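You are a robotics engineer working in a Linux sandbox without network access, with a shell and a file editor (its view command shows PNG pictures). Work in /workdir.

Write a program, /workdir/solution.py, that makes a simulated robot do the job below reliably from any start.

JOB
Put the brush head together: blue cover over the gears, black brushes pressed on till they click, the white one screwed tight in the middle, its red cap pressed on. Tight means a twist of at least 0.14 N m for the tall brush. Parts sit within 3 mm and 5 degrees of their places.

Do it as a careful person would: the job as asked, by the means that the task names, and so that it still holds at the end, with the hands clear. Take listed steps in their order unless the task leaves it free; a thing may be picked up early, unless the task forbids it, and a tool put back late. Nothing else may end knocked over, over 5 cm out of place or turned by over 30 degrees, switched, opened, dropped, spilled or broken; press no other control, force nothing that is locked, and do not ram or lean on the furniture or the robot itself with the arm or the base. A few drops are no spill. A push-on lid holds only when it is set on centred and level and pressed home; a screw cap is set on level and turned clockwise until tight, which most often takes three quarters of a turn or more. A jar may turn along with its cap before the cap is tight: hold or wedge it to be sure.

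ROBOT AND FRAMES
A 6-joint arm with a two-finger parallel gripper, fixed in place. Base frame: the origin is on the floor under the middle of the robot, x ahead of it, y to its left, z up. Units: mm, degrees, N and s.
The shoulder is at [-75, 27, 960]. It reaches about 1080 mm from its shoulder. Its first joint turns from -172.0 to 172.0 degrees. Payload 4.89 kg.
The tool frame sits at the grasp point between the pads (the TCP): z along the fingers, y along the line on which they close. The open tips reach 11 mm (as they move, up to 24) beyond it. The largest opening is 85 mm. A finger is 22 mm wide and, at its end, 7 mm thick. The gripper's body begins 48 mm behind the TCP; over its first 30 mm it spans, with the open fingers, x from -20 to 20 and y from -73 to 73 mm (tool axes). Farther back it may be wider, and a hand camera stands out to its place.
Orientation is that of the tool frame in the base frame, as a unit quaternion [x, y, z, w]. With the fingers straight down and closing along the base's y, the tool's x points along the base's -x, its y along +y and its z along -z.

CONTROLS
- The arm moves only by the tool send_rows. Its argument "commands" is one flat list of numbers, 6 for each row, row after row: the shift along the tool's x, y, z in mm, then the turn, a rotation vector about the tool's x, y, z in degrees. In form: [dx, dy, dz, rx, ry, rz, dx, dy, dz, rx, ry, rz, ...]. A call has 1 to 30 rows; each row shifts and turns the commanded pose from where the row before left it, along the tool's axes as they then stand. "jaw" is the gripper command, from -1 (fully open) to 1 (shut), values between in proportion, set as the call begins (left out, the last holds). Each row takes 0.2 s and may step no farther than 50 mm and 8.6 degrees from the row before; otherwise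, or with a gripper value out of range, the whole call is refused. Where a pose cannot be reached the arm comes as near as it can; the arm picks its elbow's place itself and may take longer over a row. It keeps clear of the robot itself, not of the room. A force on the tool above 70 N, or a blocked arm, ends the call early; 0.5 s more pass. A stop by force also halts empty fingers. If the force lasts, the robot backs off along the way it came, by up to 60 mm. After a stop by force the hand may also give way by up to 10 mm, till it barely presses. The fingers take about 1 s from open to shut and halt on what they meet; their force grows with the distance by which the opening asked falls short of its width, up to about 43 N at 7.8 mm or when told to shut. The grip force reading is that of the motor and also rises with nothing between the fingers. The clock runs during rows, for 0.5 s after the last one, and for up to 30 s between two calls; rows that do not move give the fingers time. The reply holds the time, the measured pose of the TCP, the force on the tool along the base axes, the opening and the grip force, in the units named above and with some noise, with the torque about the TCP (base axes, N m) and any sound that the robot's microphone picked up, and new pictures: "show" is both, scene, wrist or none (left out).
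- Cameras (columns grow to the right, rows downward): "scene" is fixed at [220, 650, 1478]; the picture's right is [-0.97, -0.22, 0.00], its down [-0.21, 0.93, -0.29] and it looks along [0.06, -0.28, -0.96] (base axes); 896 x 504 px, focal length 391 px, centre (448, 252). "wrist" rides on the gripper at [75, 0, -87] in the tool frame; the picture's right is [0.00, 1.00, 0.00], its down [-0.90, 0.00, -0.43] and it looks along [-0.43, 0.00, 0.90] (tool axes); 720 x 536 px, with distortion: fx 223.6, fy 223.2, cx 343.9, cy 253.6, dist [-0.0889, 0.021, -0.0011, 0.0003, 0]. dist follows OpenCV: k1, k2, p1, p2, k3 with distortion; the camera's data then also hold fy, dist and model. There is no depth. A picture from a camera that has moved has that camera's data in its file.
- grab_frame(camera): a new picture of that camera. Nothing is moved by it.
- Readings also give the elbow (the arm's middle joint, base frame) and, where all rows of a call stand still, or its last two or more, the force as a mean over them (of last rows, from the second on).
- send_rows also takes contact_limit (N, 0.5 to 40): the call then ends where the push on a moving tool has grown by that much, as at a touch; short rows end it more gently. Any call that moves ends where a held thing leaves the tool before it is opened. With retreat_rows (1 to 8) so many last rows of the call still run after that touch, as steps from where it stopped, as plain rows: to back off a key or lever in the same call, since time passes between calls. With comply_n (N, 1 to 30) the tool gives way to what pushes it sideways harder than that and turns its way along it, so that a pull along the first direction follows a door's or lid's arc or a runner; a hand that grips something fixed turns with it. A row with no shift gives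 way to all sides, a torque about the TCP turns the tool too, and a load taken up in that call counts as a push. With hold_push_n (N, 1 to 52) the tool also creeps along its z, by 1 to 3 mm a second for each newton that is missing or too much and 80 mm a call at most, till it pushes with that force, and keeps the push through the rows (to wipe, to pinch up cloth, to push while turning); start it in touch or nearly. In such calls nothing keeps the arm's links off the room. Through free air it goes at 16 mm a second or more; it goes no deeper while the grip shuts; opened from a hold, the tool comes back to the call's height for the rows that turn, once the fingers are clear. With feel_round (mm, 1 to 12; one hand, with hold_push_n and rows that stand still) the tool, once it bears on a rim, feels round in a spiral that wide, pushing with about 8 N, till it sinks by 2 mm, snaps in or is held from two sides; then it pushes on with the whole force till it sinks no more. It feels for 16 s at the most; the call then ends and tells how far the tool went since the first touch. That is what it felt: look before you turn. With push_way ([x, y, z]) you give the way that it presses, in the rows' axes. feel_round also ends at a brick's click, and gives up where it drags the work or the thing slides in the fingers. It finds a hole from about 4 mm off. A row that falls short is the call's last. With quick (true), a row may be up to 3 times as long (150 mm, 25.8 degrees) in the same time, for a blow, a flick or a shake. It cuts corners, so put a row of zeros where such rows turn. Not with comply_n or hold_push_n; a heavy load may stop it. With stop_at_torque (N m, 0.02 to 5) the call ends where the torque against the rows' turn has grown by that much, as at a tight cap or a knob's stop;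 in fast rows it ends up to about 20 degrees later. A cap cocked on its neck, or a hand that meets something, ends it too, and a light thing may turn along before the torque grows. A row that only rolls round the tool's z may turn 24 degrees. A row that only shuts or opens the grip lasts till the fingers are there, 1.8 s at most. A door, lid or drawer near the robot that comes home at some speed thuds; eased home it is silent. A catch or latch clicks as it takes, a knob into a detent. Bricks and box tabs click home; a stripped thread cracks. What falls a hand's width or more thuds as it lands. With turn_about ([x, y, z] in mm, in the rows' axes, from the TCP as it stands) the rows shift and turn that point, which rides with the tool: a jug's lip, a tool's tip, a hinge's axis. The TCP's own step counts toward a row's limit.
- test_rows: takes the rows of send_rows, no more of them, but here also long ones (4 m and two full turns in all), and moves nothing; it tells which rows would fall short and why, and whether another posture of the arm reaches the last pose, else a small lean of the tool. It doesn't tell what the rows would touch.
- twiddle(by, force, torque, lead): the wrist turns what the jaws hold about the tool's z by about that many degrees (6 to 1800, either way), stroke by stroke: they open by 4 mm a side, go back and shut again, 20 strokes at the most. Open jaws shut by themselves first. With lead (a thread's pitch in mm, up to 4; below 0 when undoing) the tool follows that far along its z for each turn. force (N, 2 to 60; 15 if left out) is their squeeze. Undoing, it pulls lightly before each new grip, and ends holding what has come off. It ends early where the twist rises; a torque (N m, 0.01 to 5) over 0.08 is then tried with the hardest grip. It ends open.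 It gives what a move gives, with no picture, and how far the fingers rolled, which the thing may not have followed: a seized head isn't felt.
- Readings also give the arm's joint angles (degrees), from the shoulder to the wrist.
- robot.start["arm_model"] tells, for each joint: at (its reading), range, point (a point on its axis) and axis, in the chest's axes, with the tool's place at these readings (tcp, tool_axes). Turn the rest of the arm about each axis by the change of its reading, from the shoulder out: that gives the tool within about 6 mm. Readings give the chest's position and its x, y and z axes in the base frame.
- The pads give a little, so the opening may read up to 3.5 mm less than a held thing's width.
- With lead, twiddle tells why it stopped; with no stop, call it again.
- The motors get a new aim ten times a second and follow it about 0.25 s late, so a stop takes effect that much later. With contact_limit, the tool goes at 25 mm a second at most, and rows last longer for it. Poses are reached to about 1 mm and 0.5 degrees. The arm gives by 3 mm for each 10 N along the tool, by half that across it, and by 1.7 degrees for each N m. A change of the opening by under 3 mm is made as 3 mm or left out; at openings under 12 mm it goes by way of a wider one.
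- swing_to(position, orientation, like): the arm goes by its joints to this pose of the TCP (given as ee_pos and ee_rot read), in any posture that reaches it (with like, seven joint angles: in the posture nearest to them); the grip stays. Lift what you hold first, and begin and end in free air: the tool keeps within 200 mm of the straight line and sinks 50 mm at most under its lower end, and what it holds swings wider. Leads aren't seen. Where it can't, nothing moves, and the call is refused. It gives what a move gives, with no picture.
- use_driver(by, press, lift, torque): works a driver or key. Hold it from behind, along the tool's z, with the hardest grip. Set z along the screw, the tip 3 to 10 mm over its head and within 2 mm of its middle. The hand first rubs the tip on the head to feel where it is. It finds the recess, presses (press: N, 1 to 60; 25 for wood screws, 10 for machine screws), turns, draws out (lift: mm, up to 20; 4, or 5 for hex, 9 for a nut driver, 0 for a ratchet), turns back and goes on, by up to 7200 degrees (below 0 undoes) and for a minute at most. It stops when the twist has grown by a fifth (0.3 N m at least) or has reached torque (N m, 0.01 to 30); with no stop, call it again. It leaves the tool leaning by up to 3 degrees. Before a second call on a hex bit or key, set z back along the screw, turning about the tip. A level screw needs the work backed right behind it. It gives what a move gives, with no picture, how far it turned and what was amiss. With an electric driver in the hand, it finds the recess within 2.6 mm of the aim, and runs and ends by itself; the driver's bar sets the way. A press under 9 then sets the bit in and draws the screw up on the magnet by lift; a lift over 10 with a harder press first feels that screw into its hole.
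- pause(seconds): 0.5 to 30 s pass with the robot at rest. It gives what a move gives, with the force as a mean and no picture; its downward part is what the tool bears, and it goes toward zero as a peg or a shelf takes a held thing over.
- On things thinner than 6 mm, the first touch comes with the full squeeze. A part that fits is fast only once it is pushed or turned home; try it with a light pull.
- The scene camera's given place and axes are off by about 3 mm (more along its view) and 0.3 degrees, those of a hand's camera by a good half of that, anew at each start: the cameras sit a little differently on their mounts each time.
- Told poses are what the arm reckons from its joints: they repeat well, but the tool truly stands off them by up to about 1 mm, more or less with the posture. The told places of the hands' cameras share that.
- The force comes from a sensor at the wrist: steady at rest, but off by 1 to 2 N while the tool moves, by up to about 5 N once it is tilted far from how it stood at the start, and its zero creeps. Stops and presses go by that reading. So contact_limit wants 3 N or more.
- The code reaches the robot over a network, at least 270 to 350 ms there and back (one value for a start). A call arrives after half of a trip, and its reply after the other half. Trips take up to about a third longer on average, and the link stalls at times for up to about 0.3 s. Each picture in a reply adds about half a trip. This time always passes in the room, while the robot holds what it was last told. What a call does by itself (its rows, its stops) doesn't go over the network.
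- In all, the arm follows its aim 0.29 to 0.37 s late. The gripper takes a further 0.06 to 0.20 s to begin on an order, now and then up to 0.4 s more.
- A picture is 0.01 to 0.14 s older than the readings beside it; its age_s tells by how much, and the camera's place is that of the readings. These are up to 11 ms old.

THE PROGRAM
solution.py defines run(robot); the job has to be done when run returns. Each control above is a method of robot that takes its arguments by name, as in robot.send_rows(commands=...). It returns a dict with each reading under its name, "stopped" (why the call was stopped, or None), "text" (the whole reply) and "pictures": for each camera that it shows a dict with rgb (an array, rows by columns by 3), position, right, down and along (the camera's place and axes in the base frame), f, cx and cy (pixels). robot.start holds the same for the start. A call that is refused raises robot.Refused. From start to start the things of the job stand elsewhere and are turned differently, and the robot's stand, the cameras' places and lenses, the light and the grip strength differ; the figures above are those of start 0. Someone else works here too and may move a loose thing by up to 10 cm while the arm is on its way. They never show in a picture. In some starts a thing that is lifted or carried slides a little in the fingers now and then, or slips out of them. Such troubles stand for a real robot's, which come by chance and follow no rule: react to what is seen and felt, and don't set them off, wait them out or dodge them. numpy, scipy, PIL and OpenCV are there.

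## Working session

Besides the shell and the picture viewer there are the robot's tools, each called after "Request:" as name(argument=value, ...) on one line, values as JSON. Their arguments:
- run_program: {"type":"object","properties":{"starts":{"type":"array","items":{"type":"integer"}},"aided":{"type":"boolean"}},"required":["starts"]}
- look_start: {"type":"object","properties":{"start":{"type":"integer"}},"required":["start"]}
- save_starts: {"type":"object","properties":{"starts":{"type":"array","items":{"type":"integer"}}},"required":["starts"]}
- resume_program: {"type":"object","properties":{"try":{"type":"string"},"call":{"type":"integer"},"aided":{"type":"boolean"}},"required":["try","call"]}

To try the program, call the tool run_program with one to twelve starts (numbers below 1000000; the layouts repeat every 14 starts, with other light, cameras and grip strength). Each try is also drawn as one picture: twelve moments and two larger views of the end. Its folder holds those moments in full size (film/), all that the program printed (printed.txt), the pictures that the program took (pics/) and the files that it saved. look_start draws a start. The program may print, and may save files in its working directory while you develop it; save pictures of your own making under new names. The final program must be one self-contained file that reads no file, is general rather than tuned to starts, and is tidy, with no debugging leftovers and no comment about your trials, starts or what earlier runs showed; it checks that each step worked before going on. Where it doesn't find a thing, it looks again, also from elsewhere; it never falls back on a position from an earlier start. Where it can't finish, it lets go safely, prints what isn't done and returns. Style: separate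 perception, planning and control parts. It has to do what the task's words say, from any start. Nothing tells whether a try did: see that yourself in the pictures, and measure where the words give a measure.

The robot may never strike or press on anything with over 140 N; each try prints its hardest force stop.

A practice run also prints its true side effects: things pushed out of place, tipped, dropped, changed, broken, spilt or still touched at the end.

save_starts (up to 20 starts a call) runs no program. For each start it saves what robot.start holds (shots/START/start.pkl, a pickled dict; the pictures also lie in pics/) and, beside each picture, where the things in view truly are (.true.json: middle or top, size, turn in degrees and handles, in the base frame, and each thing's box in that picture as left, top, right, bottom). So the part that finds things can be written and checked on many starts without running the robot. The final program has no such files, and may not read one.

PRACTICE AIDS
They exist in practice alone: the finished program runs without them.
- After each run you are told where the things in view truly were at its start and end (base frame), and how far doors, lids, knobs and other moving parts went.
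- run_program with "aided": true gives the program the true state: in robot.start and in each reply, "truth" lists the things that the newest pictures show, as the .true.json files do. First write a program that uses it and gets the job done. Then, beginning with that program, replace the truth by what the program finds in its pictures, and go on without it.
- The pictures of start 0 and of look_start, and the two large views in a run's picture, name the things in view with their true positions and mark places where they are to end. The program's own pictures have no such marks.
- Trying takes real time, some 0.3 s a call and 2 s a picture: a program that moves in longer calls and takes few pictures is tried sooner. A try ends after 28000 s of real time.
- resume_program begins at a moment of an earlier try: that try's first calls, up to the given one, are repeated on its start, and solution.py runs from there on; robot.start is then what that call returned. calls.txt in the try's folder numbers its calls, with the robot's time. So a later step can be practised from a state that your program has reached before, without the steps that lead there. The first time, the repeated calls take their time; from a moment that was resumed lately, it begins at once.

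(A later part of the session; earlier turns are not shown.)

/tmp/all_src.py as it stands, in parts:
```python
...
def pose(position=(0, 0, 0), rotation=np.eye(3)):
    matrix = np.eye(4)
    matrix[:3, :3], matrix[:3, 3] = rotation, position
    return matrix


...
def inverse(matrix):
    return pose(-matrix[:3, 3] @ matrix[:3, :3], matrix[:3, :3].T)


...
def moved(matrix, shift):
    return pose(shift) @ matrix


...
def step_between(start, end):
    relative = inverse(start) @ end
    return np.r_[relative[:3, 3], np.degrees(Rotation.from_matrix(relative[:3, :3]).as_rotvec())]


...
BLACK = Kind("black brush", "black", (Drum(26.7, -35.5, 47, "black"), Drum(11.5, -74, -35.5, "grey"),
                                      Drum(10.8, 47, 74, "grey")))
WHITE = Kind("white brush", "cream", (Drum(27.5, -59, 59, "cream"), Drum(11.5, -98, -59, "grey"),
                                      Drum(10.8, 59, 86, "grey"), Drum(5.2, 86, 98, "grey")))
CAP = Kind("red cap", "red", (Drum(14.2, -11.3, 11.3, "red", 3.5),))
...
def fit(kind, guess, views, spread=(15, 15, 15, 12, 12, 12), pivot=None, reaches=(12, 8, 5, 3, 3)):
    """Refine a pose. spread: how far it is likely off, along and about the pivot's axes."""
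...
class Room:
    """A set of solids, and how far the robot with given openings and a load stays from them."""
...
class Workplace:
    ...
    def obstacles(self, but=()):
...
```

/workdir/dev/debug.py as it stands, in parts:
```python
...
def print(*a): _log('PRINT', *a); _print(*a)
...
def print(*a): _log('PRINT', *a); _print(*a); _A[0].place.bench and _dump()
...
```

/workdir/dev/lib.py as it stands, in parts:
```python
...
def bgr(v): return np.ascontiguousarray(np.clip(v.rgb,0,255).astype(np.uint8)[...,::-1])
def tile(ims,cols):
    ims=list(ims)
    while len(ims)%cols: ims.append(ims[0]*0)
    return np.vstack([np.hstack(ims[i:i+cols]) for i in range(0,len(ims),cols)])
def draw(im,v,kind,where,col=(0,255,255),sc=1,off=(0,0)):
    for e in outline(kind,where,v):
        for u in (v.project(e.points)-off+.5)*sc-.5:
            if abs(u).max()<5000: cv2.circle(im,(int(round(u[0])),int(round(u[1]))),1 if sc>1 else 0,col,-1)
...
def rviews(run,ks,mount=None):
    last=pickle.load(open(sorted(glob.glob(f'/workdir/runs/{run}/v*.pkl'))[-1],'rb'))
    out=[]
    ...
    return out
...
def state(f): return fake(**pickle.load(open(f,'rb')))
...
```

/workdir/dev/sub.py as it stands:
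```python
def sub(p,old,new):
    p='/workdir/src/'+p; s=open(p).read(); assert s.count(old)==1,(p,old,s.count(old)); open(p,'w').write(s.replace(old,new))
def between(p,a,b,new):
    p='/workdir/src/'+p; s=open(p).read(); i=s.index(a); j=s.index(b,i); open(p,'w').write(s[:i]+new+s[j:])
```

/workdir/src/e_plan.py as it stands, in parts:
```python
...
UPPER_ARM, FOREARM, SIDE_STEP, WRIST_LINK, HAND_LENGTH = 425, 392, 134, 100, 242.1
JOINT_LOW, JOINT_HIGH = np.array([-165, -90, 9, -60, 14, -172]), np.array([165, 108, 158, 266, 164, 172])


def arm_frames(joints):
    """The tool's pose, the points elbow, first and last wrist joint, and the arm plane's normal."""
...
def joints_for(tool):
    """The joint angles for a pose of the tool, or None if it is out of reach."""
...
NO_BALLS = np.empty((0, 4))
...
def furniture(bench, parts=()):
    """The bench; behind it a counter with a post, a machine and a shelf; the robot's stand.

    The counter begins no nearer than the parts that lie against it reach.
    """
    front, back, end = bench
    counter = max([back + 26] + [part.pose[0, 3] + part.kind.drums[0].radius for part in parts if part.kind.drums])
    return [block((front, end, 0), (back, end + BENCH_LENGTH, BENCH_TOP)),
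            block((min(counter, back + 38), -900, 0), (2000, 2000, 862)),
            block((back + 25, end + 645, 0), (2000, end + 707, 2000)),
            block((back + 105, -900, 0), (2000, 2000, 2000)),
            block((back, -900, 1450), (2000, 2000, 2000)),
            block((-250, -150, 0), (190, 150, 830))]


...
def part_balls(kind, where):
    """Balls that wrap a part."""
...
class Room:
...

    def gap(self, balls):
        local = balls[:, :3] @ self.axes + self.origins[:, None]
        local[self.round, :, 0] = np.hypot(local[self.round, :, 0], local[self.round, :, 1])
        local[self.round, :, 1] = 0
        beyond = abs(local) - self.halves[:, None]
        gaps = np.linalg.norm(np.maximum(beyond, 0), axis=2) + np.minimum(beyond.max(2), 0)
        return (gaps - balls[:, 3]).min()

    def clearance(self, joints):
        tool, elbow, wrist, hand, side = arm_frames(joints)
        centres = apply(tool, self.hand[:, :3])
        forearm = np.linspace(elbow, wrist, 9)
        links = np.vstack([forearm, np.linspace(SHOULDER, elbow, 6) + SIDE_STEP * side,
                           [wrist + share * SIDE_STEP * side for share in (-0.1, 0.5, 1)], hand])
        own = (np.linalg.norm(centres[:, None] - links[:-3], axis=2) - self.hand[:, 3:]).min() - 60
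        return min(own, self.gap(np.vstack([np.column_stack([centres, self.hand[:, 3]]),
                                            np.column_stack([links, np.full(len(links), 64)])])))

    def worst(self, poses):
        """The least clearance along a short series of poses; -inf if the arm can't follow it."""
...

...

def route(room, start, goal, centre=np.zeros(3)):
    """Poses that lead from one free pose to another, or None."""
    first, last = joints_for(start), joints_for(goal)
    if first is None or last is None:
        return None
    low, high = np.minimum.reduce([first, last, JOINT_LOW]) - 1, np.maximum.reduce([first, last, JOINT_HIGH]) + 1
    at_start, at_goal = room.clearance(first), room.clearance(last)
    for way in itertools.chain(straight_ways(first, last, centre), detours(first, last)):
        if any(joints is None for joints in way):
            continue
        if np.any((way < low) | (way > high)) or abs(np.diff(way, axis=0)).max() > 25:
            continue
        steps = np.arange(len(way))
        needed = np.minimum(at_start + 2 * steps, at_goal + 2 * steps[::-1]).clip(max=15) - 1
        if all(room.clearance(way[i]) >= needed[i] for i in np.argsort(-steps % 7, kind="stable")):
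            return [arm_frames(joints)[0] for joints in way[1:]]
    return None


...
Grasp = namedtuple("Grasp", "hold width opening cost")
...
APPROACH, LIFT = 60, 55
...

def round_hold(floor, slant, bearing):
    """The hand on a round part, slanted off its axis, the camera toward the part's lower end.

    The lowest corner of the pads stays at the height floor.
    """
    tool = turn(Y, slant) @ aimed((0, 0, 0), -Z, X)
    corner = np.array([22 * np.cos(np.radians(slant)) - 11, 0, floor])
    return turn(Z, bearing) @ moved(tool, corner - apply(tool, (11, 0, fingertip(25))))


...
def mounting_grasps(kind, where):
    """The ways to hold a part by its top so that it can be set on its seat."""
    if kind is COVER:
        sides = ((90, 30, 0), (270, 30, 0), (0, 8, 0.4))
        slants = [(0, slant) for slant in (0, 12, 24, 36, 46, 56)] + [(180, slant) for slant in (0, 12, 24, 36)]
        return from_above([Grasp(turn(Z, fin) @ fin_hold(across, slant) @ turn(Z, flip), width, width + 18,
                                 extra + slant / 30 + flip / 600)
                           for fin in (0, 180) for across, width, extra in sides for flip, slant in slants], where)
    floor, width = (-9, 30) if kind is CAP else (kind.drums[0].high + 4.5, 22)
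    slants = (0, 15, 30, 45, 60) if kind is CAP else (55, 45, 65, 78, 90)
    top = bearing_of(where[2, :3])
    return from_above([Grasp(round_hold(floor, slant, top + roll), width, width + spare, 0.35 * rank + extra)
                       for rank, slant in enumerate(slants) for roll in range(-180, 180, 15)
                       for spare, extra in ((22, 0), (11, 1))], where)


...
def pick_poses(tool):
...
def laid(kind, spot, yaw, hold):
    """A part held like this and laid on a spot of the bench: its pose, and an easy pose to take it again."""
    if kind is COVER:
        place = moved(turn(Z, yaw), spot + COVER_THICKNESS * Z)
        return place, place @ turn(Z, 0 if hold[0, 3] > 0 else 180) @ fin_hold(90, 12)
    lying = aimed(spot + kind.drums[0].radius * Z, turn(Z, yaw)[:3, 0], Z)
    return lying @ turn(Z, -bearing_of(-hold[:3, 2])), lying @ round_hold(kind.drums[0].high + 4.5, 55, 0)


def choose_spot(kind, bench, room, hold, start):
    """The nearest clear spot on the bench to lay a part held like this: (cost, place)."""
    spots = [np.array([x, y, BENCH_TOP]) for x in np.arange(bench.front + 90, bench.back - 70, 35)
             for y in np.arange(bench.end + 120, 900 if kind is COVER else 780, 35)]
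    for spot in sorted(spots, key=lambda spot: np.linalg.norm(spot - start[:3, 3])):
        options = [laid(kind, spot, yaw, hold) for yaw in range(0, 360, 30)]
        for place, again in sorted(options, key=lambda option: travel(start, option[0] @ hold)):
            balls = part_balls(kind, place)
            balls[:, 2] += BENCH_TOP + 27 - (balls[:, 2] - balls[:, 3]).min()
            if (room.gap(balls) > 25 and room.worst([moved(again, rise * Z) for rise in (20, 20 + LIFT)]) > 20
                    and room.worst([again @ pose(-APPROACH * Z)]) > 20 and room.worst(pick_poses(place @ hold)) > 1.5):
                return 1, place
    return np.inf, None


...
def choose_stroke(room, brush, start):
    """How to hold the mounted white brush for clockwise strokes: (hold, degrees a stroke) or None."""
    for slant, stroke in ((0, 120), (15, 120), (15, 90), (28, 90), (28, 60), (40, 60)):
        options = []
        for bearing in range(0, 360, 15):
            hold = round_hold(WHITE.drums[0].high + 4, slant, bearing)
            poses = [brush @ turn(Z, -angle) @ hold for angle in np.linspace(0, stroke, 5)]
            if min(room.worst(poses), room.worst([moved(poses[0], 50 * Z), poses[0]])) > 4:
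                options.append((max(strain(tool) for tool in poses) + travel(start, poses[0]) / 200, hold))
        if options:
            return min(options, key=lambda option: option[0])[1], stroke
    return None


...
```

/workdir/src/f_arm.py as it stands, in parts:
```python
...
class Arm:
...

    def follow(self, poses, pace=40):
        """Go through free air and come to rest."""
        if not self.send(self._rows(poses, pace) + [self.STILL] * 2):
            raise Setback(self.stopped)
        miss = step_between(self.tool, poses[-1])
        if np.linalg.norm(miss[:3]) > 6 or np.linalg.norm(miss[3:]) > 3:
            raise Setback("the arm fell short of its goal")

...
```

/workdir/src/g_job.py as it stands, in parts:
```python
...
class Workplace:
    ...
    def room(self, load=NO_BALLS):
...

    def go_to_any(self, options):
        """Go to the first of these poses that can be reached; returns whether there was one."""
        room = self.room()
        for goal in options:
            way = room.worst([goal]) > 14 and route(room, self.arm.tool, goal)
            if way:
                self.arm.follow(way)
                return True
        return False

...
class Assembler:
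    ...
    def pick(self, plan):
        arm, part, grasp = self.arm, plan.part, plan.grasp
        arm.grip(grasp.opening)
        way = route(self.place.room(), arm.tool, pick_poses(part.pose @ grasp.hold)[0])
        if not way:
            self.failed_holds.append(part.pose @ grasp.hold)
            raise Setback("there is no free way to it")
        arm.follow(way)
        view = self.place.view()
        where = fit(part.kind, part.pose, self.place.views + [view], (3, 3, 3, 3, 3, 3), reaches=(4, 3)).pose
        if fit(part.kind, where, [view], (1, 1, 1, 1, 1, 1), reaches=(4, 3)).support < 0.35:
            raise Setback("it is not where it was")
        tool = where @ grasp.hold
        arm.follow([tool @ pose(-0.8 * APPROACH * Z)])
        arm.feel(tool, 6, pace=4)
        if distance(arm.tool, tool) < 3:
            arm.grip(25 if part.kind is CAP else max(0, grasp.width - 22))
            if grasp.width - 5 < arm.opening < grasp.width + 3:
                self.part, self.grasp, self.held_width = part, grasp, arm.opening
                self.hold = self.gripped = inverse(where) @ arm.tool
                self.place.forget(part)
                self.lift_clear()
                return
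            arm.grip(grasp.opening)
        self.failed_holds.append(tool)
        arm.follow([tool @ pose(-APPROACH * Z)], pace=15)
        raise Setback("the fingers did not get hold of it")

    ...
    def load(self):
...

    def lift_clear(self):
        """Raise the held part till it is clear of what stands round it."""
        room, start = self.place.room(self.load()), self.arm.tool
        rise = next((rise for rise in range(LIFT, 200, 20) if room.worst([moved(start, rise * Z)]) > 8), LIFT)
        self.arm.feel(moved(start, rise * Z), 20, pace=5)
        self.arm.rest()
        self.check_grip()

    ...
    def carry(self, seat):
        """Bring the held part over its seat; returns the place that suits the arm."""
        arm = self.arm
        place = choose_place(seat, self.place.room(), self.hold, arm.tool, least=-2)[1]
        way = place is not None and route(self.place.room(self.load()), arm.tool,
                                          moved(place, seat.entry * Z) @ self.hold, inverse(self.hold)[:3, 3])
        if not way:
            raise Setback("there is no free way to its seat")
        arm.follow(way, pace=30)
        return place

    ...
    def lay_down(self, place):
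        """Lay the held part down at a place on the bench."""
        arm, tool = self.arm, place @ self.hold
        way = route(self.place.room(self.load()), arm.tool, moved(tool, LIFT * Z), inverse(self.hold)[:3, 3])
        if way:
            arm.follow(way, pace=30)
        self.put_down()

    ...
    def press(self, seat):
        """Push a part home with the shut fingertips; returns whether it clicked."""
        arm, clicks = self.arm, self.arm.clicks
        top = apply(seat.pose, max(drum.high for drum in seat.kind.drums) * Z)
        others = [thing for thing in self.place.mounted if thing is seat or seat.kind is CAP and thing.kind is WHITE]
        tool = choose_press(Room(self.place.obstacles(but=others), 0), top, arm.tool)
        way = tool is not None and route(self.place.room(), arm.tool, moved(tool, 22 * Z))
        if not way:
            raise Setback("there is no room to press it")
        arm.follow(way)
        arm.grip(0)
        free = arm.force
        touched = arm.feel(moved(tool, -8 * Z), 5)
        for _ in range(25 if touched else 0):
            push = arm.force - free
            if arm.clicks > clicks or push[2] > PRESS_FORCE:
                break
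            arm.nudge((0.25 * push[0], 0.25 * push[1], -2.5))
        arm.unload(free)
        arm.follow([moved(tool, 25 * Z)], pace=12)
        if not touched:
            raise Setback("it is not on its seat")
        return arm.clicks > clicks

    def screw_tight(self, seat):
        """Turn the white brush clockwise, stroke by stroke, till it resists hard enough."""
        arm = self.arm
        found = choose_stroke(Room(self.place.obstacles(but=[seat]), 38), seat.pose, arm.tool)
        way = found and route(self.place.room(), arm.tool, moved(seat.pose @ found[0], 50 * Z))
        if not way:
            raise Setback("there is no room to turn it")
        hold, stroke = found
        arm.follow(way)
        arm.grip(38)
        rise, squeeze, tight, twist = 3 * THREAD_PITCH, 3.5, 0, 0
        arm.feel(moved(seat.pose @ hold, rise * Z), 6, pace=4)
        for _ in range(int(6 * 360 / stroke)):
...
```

Request:
run_program(starts=[104,106], aided=true)

```text
start 104: the program ran to its end; ended at 7 s after 19 calls; force stops 0; side effects: none; picture: runs/027_start104/film.png
truly, at the start (base frame, mm): brush drive middle [520.0, 672.0, 786.0], turned 8.0 degrees; gear cover middle [431.0, 943.0, 779.0], turned -134.0 degrees; short brush middle [374.0, 417.0, 785.0], turned -34.0 degrees; short brush middle [596.0, 462.0, 777.0], turned -71.0 degrees; short brush middle [386.0, 591.0, 776.0], turned 70.0 degrees; short brush middle [555.0, 241.0, 777.0], turned 22.0 degrees; tall brush middle [477.0, 453.0, 856.0], turned 158.0 degrees; bumper cap middle [334.0, 666.0, 762.0], turned 19.0 degrees
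truly, at the end (base frame, mm): brush drive middle [520.0, 672.0, 786.0], turned 8.0 degrees; gear cover middle [431.0, 943.0, 779.0], turned -134.0 degrees; short brush middle [374.0, 417.0, 785.0], turned -34.0 degrees; short brush middle [596.0, 462.0, 777.0], turned -71.0 degrees; short brush middle [386.0, 591.0, 776.0], turned 70.0 degrees; short brush middle [555.0, 241.0, 777.0], turned 22.0 degrees; tall brush middle [477.0, 453.0, 856.0], turned 158.0 degrees; bumper cap middle [334.0, 666.0, 762.0], turned 19.0 degrees
-40 ok
-30 ok
-20 ok
-10 ok
0 ok
10 ok
20 ok
30 [ 30. -32.  96.  77.  90.  30.] tool [ 235.  256. 1276.]  meet the robot's body
40 [ 40. -20.  94.  82.  90.  30.] tool [ 253.  337. 1242.]  meet the robot's body
50 [ 50. -17.  97.  76.  90.  30.] tool [ 180.  352. 1188.]  meet the robot's body
60 [ 60. -16.  96.  77.  90.  30.] tool [ 122.  375. 1187.]  meet the robot's body
70 [ 70. -17.  97.  76.  90.  30.] tool [  53.  372. 1188.]  meet the robot's body
80 [ 80. -13.  95.  80.  90.  30.] tool [  -6.  399. 1181.]  meet the robot's body
90 [ 90. -10.  94.  82.  90.  30.] tool [ -74.  408. 1174.]  meet the robot's body
100 [100.  -7.  93.  84.  90.  30.] tool [-147.  403. 1166.]  meet the robot's body
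110 [110.  -3.  91.  88.  90.  30.] tool [-226.  393. 1154.]  meet the robot's body
120 [120.   0.  90.  90.  90.  30.] tool [-302.  359. 1143.]  meet the robot's body
130 [121.   0.  93.  93.  90.  41.] tool [-311.  350. 1121.]  meet the robot's body
{'stopped': None, 'text': 'every row is in reach', 'every row is in reach': '', 'truth': [{'name': 'brush drive', 'centre': [520.0, 672.0, 786.0], 'size': [164.0, 164.0, 72.0], 'yaw': 8.0, 'tilt': 0, 'foot_top_z': [750.0, 822.0]}, {'name': 'gear cover', 'centre': [431.0, 943.0, 779.0], 'size': [156.0, 156.0, 24.0], 'yaw': -134.0, 'tilt': 0, 'foot_top_z': [767.0, 791.0]}, {'name': 'short brush', 'centre': [374.0, 417.0, 785.0], 'size': [54.0, 54.0, 148.0], 'yaw': -34.0, 'tilt': 90, 'foot_top_z': [758.0, 812.0]}, {'name': 'short brush', 'centre': [596.0, 462.0, 777.0], 'size': [54.0, 54.0, 148.0], 'yaw': -71.0, 'tilt': 90, 'foot_top_z': [750.0, 804.0]}, {'name': 'short brush', 'centre': [386.0, 591.0, 776.0], 'size': [54.0, 54.0, 148.0], 'yaw': 70.0, 'tilt': 90, 'foot_top_z': [739.0, 814.0]}, {'name': 'short brush', 'centre': [555.0, 241.0, 777.0], 'size': [54.0, 54.0, 148.0], 'yaw': 22.0, 'tilt': 90, 'foot_top_z': [750.0, 804.0]}, {'name': 'tall brush', 'centre': [477.0, 453.0, 856.0], 'size': [56.0, 56.0, 196.0], 'yaw': 158.0, 'tilt': 0, 'foot_top_z': [758.0, 954.0]}, {'name': 'bumper cap', 'centre': [334.0, 666.0, 762.0], 'size': [30.0, 30.0, 24.0], 'yaw': 19.0, 'tilt': 0, 'foot_top_z': [750.0, 774.0]}], 'pictures': {}}

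start 106: the program ran to its end; ended at 6 s after 19 calls; force stops 0; side effects: none; picture: runs/027_start106/film.png
truly, at the start (base frame, mm): brush drive middle [630.0, 610.0, 786.0], turned -90.0 degrees; gear cover middle [651.0, 827.0, 779.0], turned 51.0 degrees; short brush middle [495.0, 513.0, 777.0], turned -82.0 degrees; short brush middle [746.0, 450.0, 777.0], turned -50.0 degrees; short brush middle [538.0, 390.0, 785.0], turned 115.0 degrees; short brush middle [507.0, 313.0, 781.0], turned 178.0 degrees; tall brush middle [694.0, 365.0, 786.0], turned -178.0 degrees; bumper cap middle [608.0, 168.0, 762.0], turned 87.0 degrees; brush head brush board middle [620.0, 365.0, 762.0], turned -90.0 degrees
truly, at the end (base frame, mm): brush drive middle [630.0, 610.0, 786.0], turned -90.0 degrees; gear cover middle [651.0, 827.0, 779.0], turned 51.0 degrees; short brush middle [495.0, 513.0, 777.0], turned -82.0 degrees; short brush middle [746.0, 450.0, 777.0], turned -50.0 degrees; short brush middle [538.0, 390.0, 785.0], turned 115.0 degrees; short brush middle [507.0, 313.0, 781.0], turned 178.0 degrees; tall brush middle [694.0, 365.0, 786.0], turned -178.0 degrees; bumper cap middle [608.0, 168.0, 762.0], turned 87.0 degrees; brush head brush board middle [620.0, 365.0, 762.0], turned -90.0 degrees
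-40 ok
-30 ok
-20 ok
-10 ok
0 ok
10 ok
20 ok
30 [ 30. -32.  96.  77.  90.  30.] tool [ 235.  256. 1276.]  meet the robot's body
40 [ 40. -20.  94.  82.  90.  30.] tool [ 253.  337. 1242.]  meet the robot's body
50 [ 50. -17.  97.  76.  90.  30.] tool [ 180.  352. 1188.]  meet the robot's body
60 [ 60. -16.  96.  77.  90.  30.] tool [ 122.  375. 1187.]  meet the robot's body
70 [ 70. -17.  97.  76.  90.  30.] tool [  53.  372. 1188.]  meet the robot's body
80 [ 80. -13.  95.  80.  90.  30.] tool [  -6.  399. 1181.]  meet the robot's body
90 [ 90. -10.  94.  82.  90.  30.] tool [ -74.  408. 1174.]  meet the robot's body
100 [100.  -7.  93.  84.  90.  30.] tool [-147.  403. 1166.]  meet the robot's body
110 [110.  -3.  91.  88.  90.  30.] tool [-226.  393. 1154.]  meet the robot's body
120 [120.   0.  90.  90.  90.  30.] tool [-302.  359. 1143.]  meet the robot's body
130 [130.   0.  90.  90.  90.  30.] tool [-359.  291. 1143.]  meet the robot's body
{'stopped': None, 'text': 'every row is in reach', 'every row is in reach': '', 'truth': [{'name': 'brush drive', 'centre': [630.0, 610.0, 786.0], 'size': [164.0, 164.0, 72.0], 'yaw': -90.0, 'tilt': 0, 'foot_top_z': [750.0, 822.0]}, {'name': 'gear cover', 'centre': [651.0, 827.0, 779.0], 'size': [156.0, 156.0, 24.0], 'yaw': 51.0, 'tilt': 0, 'foot_top_z': [767.0, 791.0]}, {'name': 'short brush', 'centre': [495.0, 513.0, 777.0], 'size': [54.0, 54.0, 148.0], 'yaw': -82.0, 'tilt': 90, 'foot_top_z': [750.0, 804.0]}, {'name': 'short brush', 'centre': [746.0, 450.0, 777.0], 'size': [54.0, 54.0, 148.0], 'yaw': -50.0, 'tilt': 90, 'foot_top_z': [750.0, 804.0]}, {'name': 'short brush', 'centre': [538.0, 390.0, 785.0], 'size': [54.0, 54.0, 148.0], 'yaw': 115.0, 'tilt': 90, 'foot_top_z': [758.0, 812.0]}, {'name': 'short brush', 'centre': [507.0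, 313.0, 781.0], 'size': [54.0, 54.0, 148.0], 'yaw': 178.0, 'tilt': 82, 'foot_top_z': [745.0, 818.0]}, {'name': 'tall brush', 'centre': [694.0, 365.0, 786.0], 'size': [56.0, 56.0, 196.0], 'yaw': -178.0, 'tilt': 90, 'foot_top_z': [758.0, 814.0]}, {'name': 'bumper cap', 'centre': [608.0, 168.0, 762.0], 'size': [30.0, 30.0, 24.0], 'yaw': 87.0, 'tilt': 0, 'foot_top_z': [750.0, 774.0]}, {'name': 'brush head brush board', 'centre': [620.0, 365.0, 762.0], 'size': [250.0, 170.0, 24.0], 'yaw': -90.0, 'tilt': 0, 'foot_top_z': [750.0, 774.0]}], 'pictures': {}}
```

```bash
cd /workdir && cat > /tmp/e1.py <<'E'
exec(open('/workdir/dev/sub.py').read())
sub('e_plan.py','''np.array([165, 108, 158, 266, 164, 172])
''','''np.array([165, 108, 158, 266, 164, 172])
# For angles of the first joint: the least angle of the second that keeps the arm off the robot's body.
LEAN_LIMIT = ((20, 30, 40, 70, 120, 165), (-45, -29, -18, -14, 2, 30))
''')
sub('e_plan.py','''    def gap(self, balls):
''','''    def gap(self, balls, skip=0):
        """The least gap between the balls and the solids, leaving out the first skip of them."""
''')
sub('e_plan.py','        return (gaps - balls[:, 3]).min()\n','        return (gaps[skip:] - balls[:, 3]).min()\n')
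sub('e_plan.py','''        return min(own, self.gap(np.vstack([np.column_stack([centres, self.hand[:, 3]]),
                                            np.column_stack([links, np.full(len(links), 64)])])))
''','''        body = UPPER_ARM * np.radians(joints[1] - np.interp(joints[0], *LEAN_LIMIT))
        balls = [np.column_stack([centres, self.hand[:, 3]]), np.column_stack([links, np.full(len(links), 64)])]
        return min(own, body, self.gap(np.vstack(balls)))
''')
sub('e_plan.py','''def route(room, start, goal, centre=np.zeros(3)):
    """Poses that lead from one free pose to another, or None."""
    first, last = joints_for(start), joints_for(goal)
    if first is None or last is None:
        return None
''','''def routes(room, start, goal, centre):
    """Series of poses that lead from one free pose to another, the plainest first."""
    first, last = joints_for(start), joints_for(goal)
    if first is None or last is None:
        return
''')
sub('e_plan.py','''            return [arm_frames(joints)[0] for joints in way[1:]]
    return None
''','''            yield [arm_frames(joints)[0] for joints in way[1:]]
''')
sub('e_plan.py','''def round_hold(floor, slant, bearing):
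    """The hand on a round part, slanted off its axis, the camera toward the part's lower end.

    The lowest corner of the pads stays at the height floor.
    """
''','''def top_hold(kind, slant, bearing):
    """The hand on the top of a round part, slanted off its axis, the camera toward its lower end.

    The lowest corner of the pads stays above a brush's bristles and above the cap's rim.
    """
    floor = -9 if kind is CAP else kind.drums[0].high + 4.5
''')
sub('e_plan.py','''    floor, width = (-9, 30) if kind is CAP else (kind.drums[0].high + 4.5, 22)
    slants = (0, 15, 30, 45, 60) if kind is CAP else (55, 45, 65, 78, 90)
''','''    width, slants = (30, (0, 15, 30, 45, 60)) if kind is CAP else (22, (55, 45, 65, 78, 90))
''')
sub('e_plan.py','Grasp(round_hold(floor, slant, top + roll)','Grasp(top_hold(kind, slant, top + roll)')
sub('e_plan.py','lying @ round_hold(kind.drums[0].high + 4.5, 55, 0)','lying @ top_hold(kind, 55, 0)')
sub('e_plan.py','round_hold(WHITE.drums[0].high + 4, slant, bearing)','top_hold(WHITE, slant, bearing)')
between('e_plan.py','            balls = part_balls(kind, place)\n','                return 1, place','''            if (room.gap(part_balls(kind, place), skip=1) > (38 if kind is CAP else 15)
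                    and room.worst([moved(again, rise * Z) for rise in (20, 20 + LIFT)]) > 20
                    and room.worst([again @ pose(-APPROACH * Z)]) > 20 and room.worst(pick_poses(place @ hold)) > 1.5):
''')
sub('e_plan.py','"""The bench; behind it a counter with a post, a machine and a shelf; the robot\'s stand.','"""First the bench; behind it a counter with a post, a machine and a shelf; the robot\'s stand.')
sub('f_arm.py','''    def follow(self, poses, pace=40):''','''    def can_follow(self, poses):
        """Ask the robot, without moving, whether it reaches all along a way."""
        stops = [self.tool, *poses[::-(len(poses) // 30 + 1)][::-1]]
        rows = [step_between(a, b) for a, b in zip(stops, stops[1:])]
        return "fall short" not in self.robot.test_rows(commands=np.ravel(rows).tolist())["text"]

    def follow(self, poses, pace=40):''')
sub('g_job.py','''    def go_to_any(self, options):''','''    def way_to(self, goal, load=NO_BALLS, centre=np.zeros(3)):
        """A free way to a pose that the robot can follow, or None. centre: the point that goes straight."""
        ways = itertools.islice(routes(self.room(load), self.arm.tool, goal, centre), 12)
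        return next(filter(self.arm.can_follow, ways), None)

    def go_to_any(self, options):''')
sub('g_job.py','and route(room, self.arm.tool, goal)','and self.way_to(goal)')
sub('g_job.py','route(self.place.room(), arm.tool, pick_poses(part.pose @ grasp.hold)[0])','self.place.way_to(pick_poses(part.pose @ grasp.hold)[0])')
sub('g_job.py','''route(self.place.room(self.load()), arm.tool,
                                          moved(place, seat.entry * Z) @ self.hold, inverse(self.hold)[:3, 3])''','self.loaded_way(moved(place, seat.entry * Z))')
sub('g_job.py','''        arm, tool = self.arm, place @ self.hold
        way = route(self.place.room(self.load()), arm.tool, moved(tool, LIFT * Z), inverse(self.hold)[:3, 3])
        if way:
            arm.follow(way, pace=30)
''','''        way = self.loaded_way(moved(place, LIFT * Z))
        if way:
            self.arm.follow(way, pace=30)
''')
sub('g_job.py','''    def lift_clear(self):''','''    def loaded_way(self, where):
        """A free way that brings the held part to a pose, or None."""
        return self.place.way_to(where @ self.hold, self.load(), inverse(self.hold)[:3, 3])

    def lift_clear(self):''')
sub('g_job.py','route(self.place.room(), arm.tool, moved(tool, 22 * Z))','self.place.way_to(moved(tool, 22 * Z))')
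sub('g_job.py','route(self.place.room(), arm.tool, moved(seat.pose @ found[0], 50 * Z))','self.place.way_to(moved(seat.pose @ found[0], 50 * Z))')
E
python /tmp/e1.py; grep -n "route(\|round_hold" src/*.py; echo 'route=lambda room,a,b,c=np.zeros(3): next(routes(room,a,b,c),None)' >> dev/lib.py
echo "_wrap(Arm, 'can_follow', lambda s, r, p: (_calls.__setitem__(0, _calls[0] + 1), r or _log('  CANNOT FOLLOW', p[-1][:3, 3])))" >> dev/debug.py
./build.sh; (python dev/simplan.py 1 2 3 4 5 6 7 > /tmp/s1.txt 2>&1 & python dev/simplan.py 8 9 10 11 12 13 0 > /tmp/s2.txt 2>&1; wait); cat /tmp/s1.txt /tmp/s2.txt | cut -c1-200
```

```text
1 blu c5.8 0s | bla c1.1 1s | bla c1.5 1s | bla c1.5 1s | bla c3.8 1s | whi c1.0 0s | stroke 120 | red c4.9 4s
2 blu c2.8 0s | bla c0.9 0s | bla c1.5 0s | bla c2.9 0s | bla-aside c2.2 5s | bla c1.0 0s | whi c5.0 0s | stroke 120 | red c5.0 2s
3 blu c3.6 0s | bla c1.1 0s | bla c1.2 0s | bla c2.9 0s | bla-aside c1.3 0s | bla c0.9 0s | whi c1.2 0s | stroke 120 | red c5.9 3s
4 blu c2.6 0s | bla c1.1 1s | bla c1.1 0s | bla c1.6 0s | bla c6.7 1s | whi c1.2 0s | stroke 120 | red c4.6 1s
5 blu c2.3 0s | bla c0.8 1s | bla c1.0 1s | bla c2.9 1s | bla c1.7 0s | whi c4.6 0s | stroke 120 | red c3.7 4s
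6 blu c3.4 0s | bla c1.8 1s | bla c2.1 1s | bla c6.8 1s | bla-aside c1.4 1s | bla c1.2 0s | whi c1.2 0s | stroke 120 | red c3.8 2s
7 blu c2.3 0s | bla c4.2 1s | bla c6.3 0s | bla c0.9 0s | bla-aside c1.2 1s | bla c0.9 0s | whi c4.7 0s | stroke 120 | red c6.2 4s
8 blu c4.1 0s | bla c0.9 1s | bla c1.3 1s | bla c1.8 1s | bla c3.4 0s | whi c3.5 0s | stroke 120 | red c5.8 5s
9 blu c4.1 0s | bla c1.4 1s | bla c1.4 1s | bla c3.2 1s | bla c5.2 1s | whi c1.0 0s | stroke 120 | red c3.7 3s
10 blu c2.8 0s | bla c2.4 2s | bla c3.9 1s | bla c6.4 0s | bla-aside c1.4 2s | bla c2.7 1s | whi-aside c2.0 2s | whi c1.2 0s | stroke 120 | red c5.5 5s
11 blu-aside c3.2 0s | blu c3.9 0s | bla c1.3 1s | bla c2.2 1s | bla-aside c1.2 3s | bla c1.4 1s | bla-aside c1.6 2s | bla c1.6 0s | whi c1.5 0s | stroke 120 | red c4.3 2s
12 blu c3.7 0s | bla c0.9 1s | bla c1.4 1s | bla c1.5 1s | bla c2.9 1s | whi c1.0 0s | stroke 120 | red c4.9 3s
13 blu c3.1 0s | bla c1.1 1s | bla c4.4 1s | bla-aside c1.3 2s | bla c1.0 0s | bla-aside c1.4 0s | bla c1.0 0s | whi c0.9 0s | stroke 90 | red c3.5 0s
0 blu c3.9 0s | bla c1.0 0s | bla c2.2 0s | bla-aside c1.3 0s | bla c1.2 0s | bla NOPLAN | whi c3.8 1s | stroke 120 | red c3.3 1s
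```

```bash
cd /workdir && for s in 107 111; do grep -n "not where" -B4 -A8 runs/024_start$s/log.txt | cut -c1-260; echo; done; grep -n "LOCATE white" -A22 runs/024_start108/log.txt | cut -c1-200 | head -48; for s in 101 108 109 110; do grep -h "STOPPED\|thud" runs/024_start$s/log.txt | cut -c1-80; done
```

```text
59-[ 330 #129 p28]   unloaded [0.8 0.5 0.8]
60-[ 332 #130 p28] pressed True
61-[ 340 #134 p30] note 2 4 black [594.6 492.8 775.6] ax[-74 -67   0] s0.77 | white [355.6 390.9 784.4] ax[ 88 -48   0] s0.76 | red c [323.2 320.5 770.3] ax[-41  10  91] s0.64
62-[ 340 #134 p30] LOCATE black [594.6 492.8 775.6] ax[-74 -67   0] s0.77 cost 3.3 slant 55 lean 38 open 44 
63:[ 350 #137 p31] PRINT black brush: it is not where it was
64-[ 361 #144 p34] follow drive [440.8 675.9 782. ] 2.1
65-[ 369 #148 p36] note 2 4 black [646.8 564.1 776.5] ax[-56 -83  -1] s0.75 | white [355.7 390.9 784.7] ax[ 88 -48   1] s0.76 | red c [323.7 320.7 770.7] ax[-41  10  91] s0.62
66-[ 369 #148 p36] LOCATE black [646.8 564.1 776.5] ax[-56 -83  -1] s0.75 cost 1.7 slant 55 lean 38 open 44 
67-[ 384 #153 p37]   feel False left [-0.4  0.1 -0.1] F [-1.6  1.1  0.6]
68-[ 389 #155 p37]   feel False left [-0.1  0.3  0.5] F [-1.2  2.  -0.6]
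69-[ 391 #156 p37] picked 22.1
70-[ 401 #160 p38]   hold s0.67 n110 [ 1.5  0.4 -2.1 -0.9  1.2 -0.1] at [483.2 636.  927.2]
71-[ 403 #162 p39]   hold s0.65 n108 [ 0.6 -0.2 -1.5 -0.6  0.1 -0.1] at [485.2 635.1 929.4]

73-[ 346 #150 p30] picked 53.5
74-[ 354 #152 p30]   feel True left [  0.1   0.2 -26. ] F [-0.2 -0.6  1.1]
75-[ 364 #158 p32] note 2 4 black [646.4 246.4 775.4] ax[   1 -100   -1] s0.70
76-[ 364 #158 p32] LOCATE black [646.4 246.4 775.4] ax[   1 -100   -1] s0.70 cost 0.8 slant 55 lean 35 open 44 
77:[ 372 #161 p33] PRINT black brush: it is not where it was
78-[ 384 #168 p36] follow drive [643.4 702.5 782. ] 84.6
79-[ 391 #172 p38] note 2 4 black [601.9 219.  776.3] ax[  -1 -100   -1] s0.76
80-[ 391 #172 p38] LOCATE black [601.9 219.  776.3] ax[  -1 -100   -1] s0.76 cost 0.8 slant 55 lean 36 open 44 
81-[ 406 #177 p39]   feel False left [-0.  -0.1  0.1] F [ 0.3 -0.3  0.7]
82-[ 411 #179 p39]   feel False left [-0.4  0.3 -0.4] F [ 0.5 -0.2 -0.7]
83-[ 412 #180 p39] picked 22.1
84-[ 420 #183 p40]   hold s0.68 n109 [ 0.6 -1.1 -1.2 -1.2 -0.6 -0.7] at [680.5 657.3 927.8]
85-[ 424 #185 p40]   feel False left [-0.2 -0.1  0.2] F [ 1.  -0.3 -1.3]

159:[ 771 #329 p69] LOCATE white [739.9 487.9 775.7] ax[ 57 -82  -1] s0.70 cost 2.3 slant 90 lean 12 open 69 ASIDE [681.  271.  777.5]
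160-[ 785 #334 p70]   feel False left [-0.2  0.1  0. ] F [-0.2  1.2  0.8]
161-[ 790 #336 p70] STOPPED stopped in row 10: the held thing left the tool; the commanded pose is now the measured one
162-[ 790 #336 p70] PRINT white brush: it slipped out of the fingers
163-[ 794 #338 p70]   feel False left [ 0.1 -0.1  0.2] F [0.  0.8 0.1]
164-[ 805 #345 p73] note 3 2 white [742.5 493.2 776.3] ax[ 53 -85  -2] s0.69
165-[ 816 #351 p76] follow drive [579.3 660.6 782. ] 0.1
166-[ 824 #355 p78] note 2 2 white [742.2 493.6 775.6] ax[ 53 -85  -1] s0.73
167:[ 824 #355 p78] LOCATE white [742.2 493.6 775.6] ax[ 53 -85  -1] s0.73 cost 2.9 slant 90 lean 12 open 69 ASIDE [681.  271.  777.5]
168-[ 843 #361 p79]   feel False left [-0.2 -0.1 -0.3] F [0.  0.7 1. ]
169-[ 852 #363 p79]   feel False left [ 0.2 -0.8  1.5] F [ 0.1  0.8 -1.4]
170-[ 853 #364 p79] picked 56.1
171-[ 861 #366 p79]   feel True left [  0.6   0.2 -27.5] F [-0.1  0.7 -0.8]
172-[ 872 #372 p81] note 2 2 white [674.1 273.2 776.1] ax[-50 -86   0] s0.81 | red c [487.5 238.1 761.7] ax[ -3  -1 100] s0.85
173:[ 872 #372 p81] LOCATE white [674.1 273.2 776.1] ax[-50 -86   0] s0.81 cost 1.4 slant 55 lean 35 open 44 
174-[ 887 #377 p82]   feel False left [-0.2  0.5 -0.2] F [0.4 1.4 1.9]
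175-[ 893 #379 p82]   feel False left [-0.8 -0.5  0.3] F [0.8 1.7 0. ]
176-[ 895 #380 p82] picked 21.8
177-[ 902 #383 p83]   hold s0.53 n130 [ 1.3 -1.1 -1.5 -0.5 -2.3  0.1] at [ 579.1  661.6 1061.8]
178-[ 904 #385 p84]   hold s0.55 n130 [ 1.  -0.4 -1.5  0.2 -1.6  0.6] at [ 578.6  659.3 1063.3]
179-[ 912 #387 p84]   feel True left [  0.6   0.1 -50.8] F [-1.1 -0.8  0.9]
180-[ 912 #387 p84] PRINT white brush: something is in the way over its seat
181-[ 917 #389 p84]   feel False left [-0.9  0.   1.2] F [-1.  -1.4 -2.3]
182-[ 928 #392 p84]   feel True left [ -0.3  -0.1 -37. ] F [0.5 2.2 0.3]
183-[ 944 #400 p87] follow drive [579.3 660.6 782. ] 0.1
184-[ 951 #404 p89] note 2 2 white [673.9 276.4 776.6] ax[-50 -87  -1] s0.75 | red c [487.7 238.8 761.8] ax[  3  -1 100] s0.82
185:[ 951 #404 p89] LOCATE white [673.9 276.4 776.6] ax[-50 -87  -1] s0.75 cost 2.1 slant 45 lean 48 open 44 
186-[ 963 #409 p90]   feel False left [-0.7 -0.5 -0.2] F [0.4 1.1 1.7]
187-[ 968 #411 p90]   feel False left [-0.3 -0.2  0.3] F [ 0.1  1.5 -0.1]
188-[ 970 #412 p90] picked 22.1
189-[ 978 #415 p91]   hold s0.65 n131 [ 1.1 -0.3  1.2 -0.3 -0.   0.3] at [ 578.7  661.5 1063.5]
190-[ 987 #417 p91]   feel False left [ 0.6  1.3 -1.2] F [-0.9 -0.9 -1. ]
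191-[ 989 #419 p92]   hold s0.58 n131 [ 1.  -0.5  1.3 -0.4  0.   0.3] at [579.4 660.5 918.2]
192-[ 995 #421 p92]   feel True left [ -0.8   0.9 -12. ] F [ 0.5 -2.3 -1.8]
193-[ 998 #423 p92]     nudge z979.1 [ 1.  -2.7 -1. ]
194-[1000 #424 p92]   unloaded [ 1.8 -1.4  0.3]
195-[1000 #424 p92] set on 4.0 q [ 53.2  44.2  70.1 142.4 126.7  47.3]
196-[1012 #429 p92]   feel False left [-0.3 -0.6 -0. ] F [-0.3  0.5 -0.1]
197-[1022 #433 p92]   stroke twist 0.04 [ 2.2 -0.2  0.1] 3.5
198-[1038 #438 p92]   stroke twist 0.02 [ 1.6 -0.6  1. ] 3.5
199-[1053 #443 p92]   stroke twist 0.03 [ 0.2 -2.8  0.1] 3.5
200-[1068 #448 p92]   stroke twist 0.03 [ 2.1 -0.1  0.1] 3.5
201-[1083 #453 p92]   stroke twist 0.02 [ 2.5 -0.8 -0.2] 3.5
202-[1098 #458 p92]   stroke twist 0.02 [ 2.2 -0.5 -0.2] 3.5
203-[1113 #463 p92]   stroke twist 0.03 [ 2.3 -0.3  0.4] 3.5
204-[1128 #468 p92]   stroke twist 0.03 [ 2.4 -0.1  0.3] 3.5
205-[1143 #473 p92]   stroke twist 0.24 [ 0.6  0.2 -0. ] 3.5
206-[1156 #478 p92]   stroke twist 0.24 [ 1.1 -2.9  0.3] 3.5
[ 358 #148 p32] STOPPED stopped in row 4: the held thing left the tool; the comm
[ 413 #174 p41] STOPPED stopped in row 11: the held thing left the tool; the com
[ 281 #107 p24] STOPPED stopped in row 6: the held thing left the tool; the comm
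[ 476 #193 p41] STOPPED stopped in row 10: the held thing left the tool; the com
[ 790 #336 p70] STOPPED stopped in row 10: the held thing left the tool; the com
[1226 #507 p100] STOPPED stopped in row 3: it sank and bears again, or is held f
[ 441 #187 p39] STOPPED stopped in row 8: the held thing left the tool; the comm
[1020 #428 p69] STOPPED stopped in row 3: it sank and bears again, or is held fr
[ 454 #194 p36] heard: thud
[ 454 #194 p36] STOPPED stopped in row 5: the held thing left the tool; the comm
[ 591 #260 p50] STOPPED stopped in row 8: the held thing left the tool; the comm
[ 912 #385 p68] STOPPED stopped in row 3: it sank and bears again, or is held fr
```

```bash
cd /workdir && cat > /tmp/e5.py <<'E'
exec(open('/workdir/dev/lib.py').read())
ims=[]
run='024_start108'
V=rviews(run,[82,83,84,85,91,92])
for v,h in ((V[1],V[2]),(V[2],V[2]),(V[4],V[5])):
    d=v.d; im=cv2.resize(bgr(v)[0:400,160:530],None,fx=1.5,fy=1.5,interpolation=cv2.INTER_CUBIC); raw=im.copy()
    f=fit(WHITE,v.tool@inverse(h.d['hold']),[v],(3,.7,3,1,5,2),v.tool@pose(14*Z),reaches=(8,5,3,3)); print(f.support,f.pose[:3,3],f.pose[:3,2]*100, joints_for(v.tool))
    draw(im,v,WHITE,f.pose,sc=1.5,off=(160,0))
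    for n,p in d['mounted'][1:]: draw(im,v,BLACK,p,(0,255,0),sc=1.5,off=(160,0))
    ims.append((raw,im))
cv2.imwrite('/tmp/a.png',tile([i[0] for i in ims]+[i[1] for i in ims],3))
A=state(sorted(glob.glob('/workdir/runs/024_start108/state*'))[3]); print(sorted(glob.glob('/workdir/runs/024_start108/state*')))
print(A.arm.tool[:3,3],(A.arm.tool@inverse(A.hold))[:3,3]); obs=A.place.obstacles()
print([(i,round(Room([o],22).worst([A.arm.tool]),1)) for i,o in enumerate(obs) if Room([o],22).worst([A.arm.tool])<25])
E
python /tmp/e5.py
```

```text
0.5238426942302055 [ 577.6  661.7 1061.7] [ 6.4 -1.5 99.8] [ 55.1  38.   61.7 136.3 134.3  42.8]
0.5568626111339001 [ 579.   659.3 1063.2] [ -0.8   1.4 100. ] [ 55.7  38.1  63.  139.3 136.6  41.5]
0.6530800758991336 [ 578.7  661.6 1063.5] [ -0.4  -0.2 100. ] [ 53.3  37.7  55.6 122.1 126.4  47.3]
['/workdir/runs/024_start108/state0107.pkl', '/workdir/runs/024_start108/state0193.pkl', '/workdir/runs/024_start108/state0336.pkl', '/workdir/runs/024_start108/state0387.pkl', '/workdir/runs/024_start108/state0528.pkl']
[ 562.1  661.2 1056.3] [578.5 660.7 968.8]
[]
```

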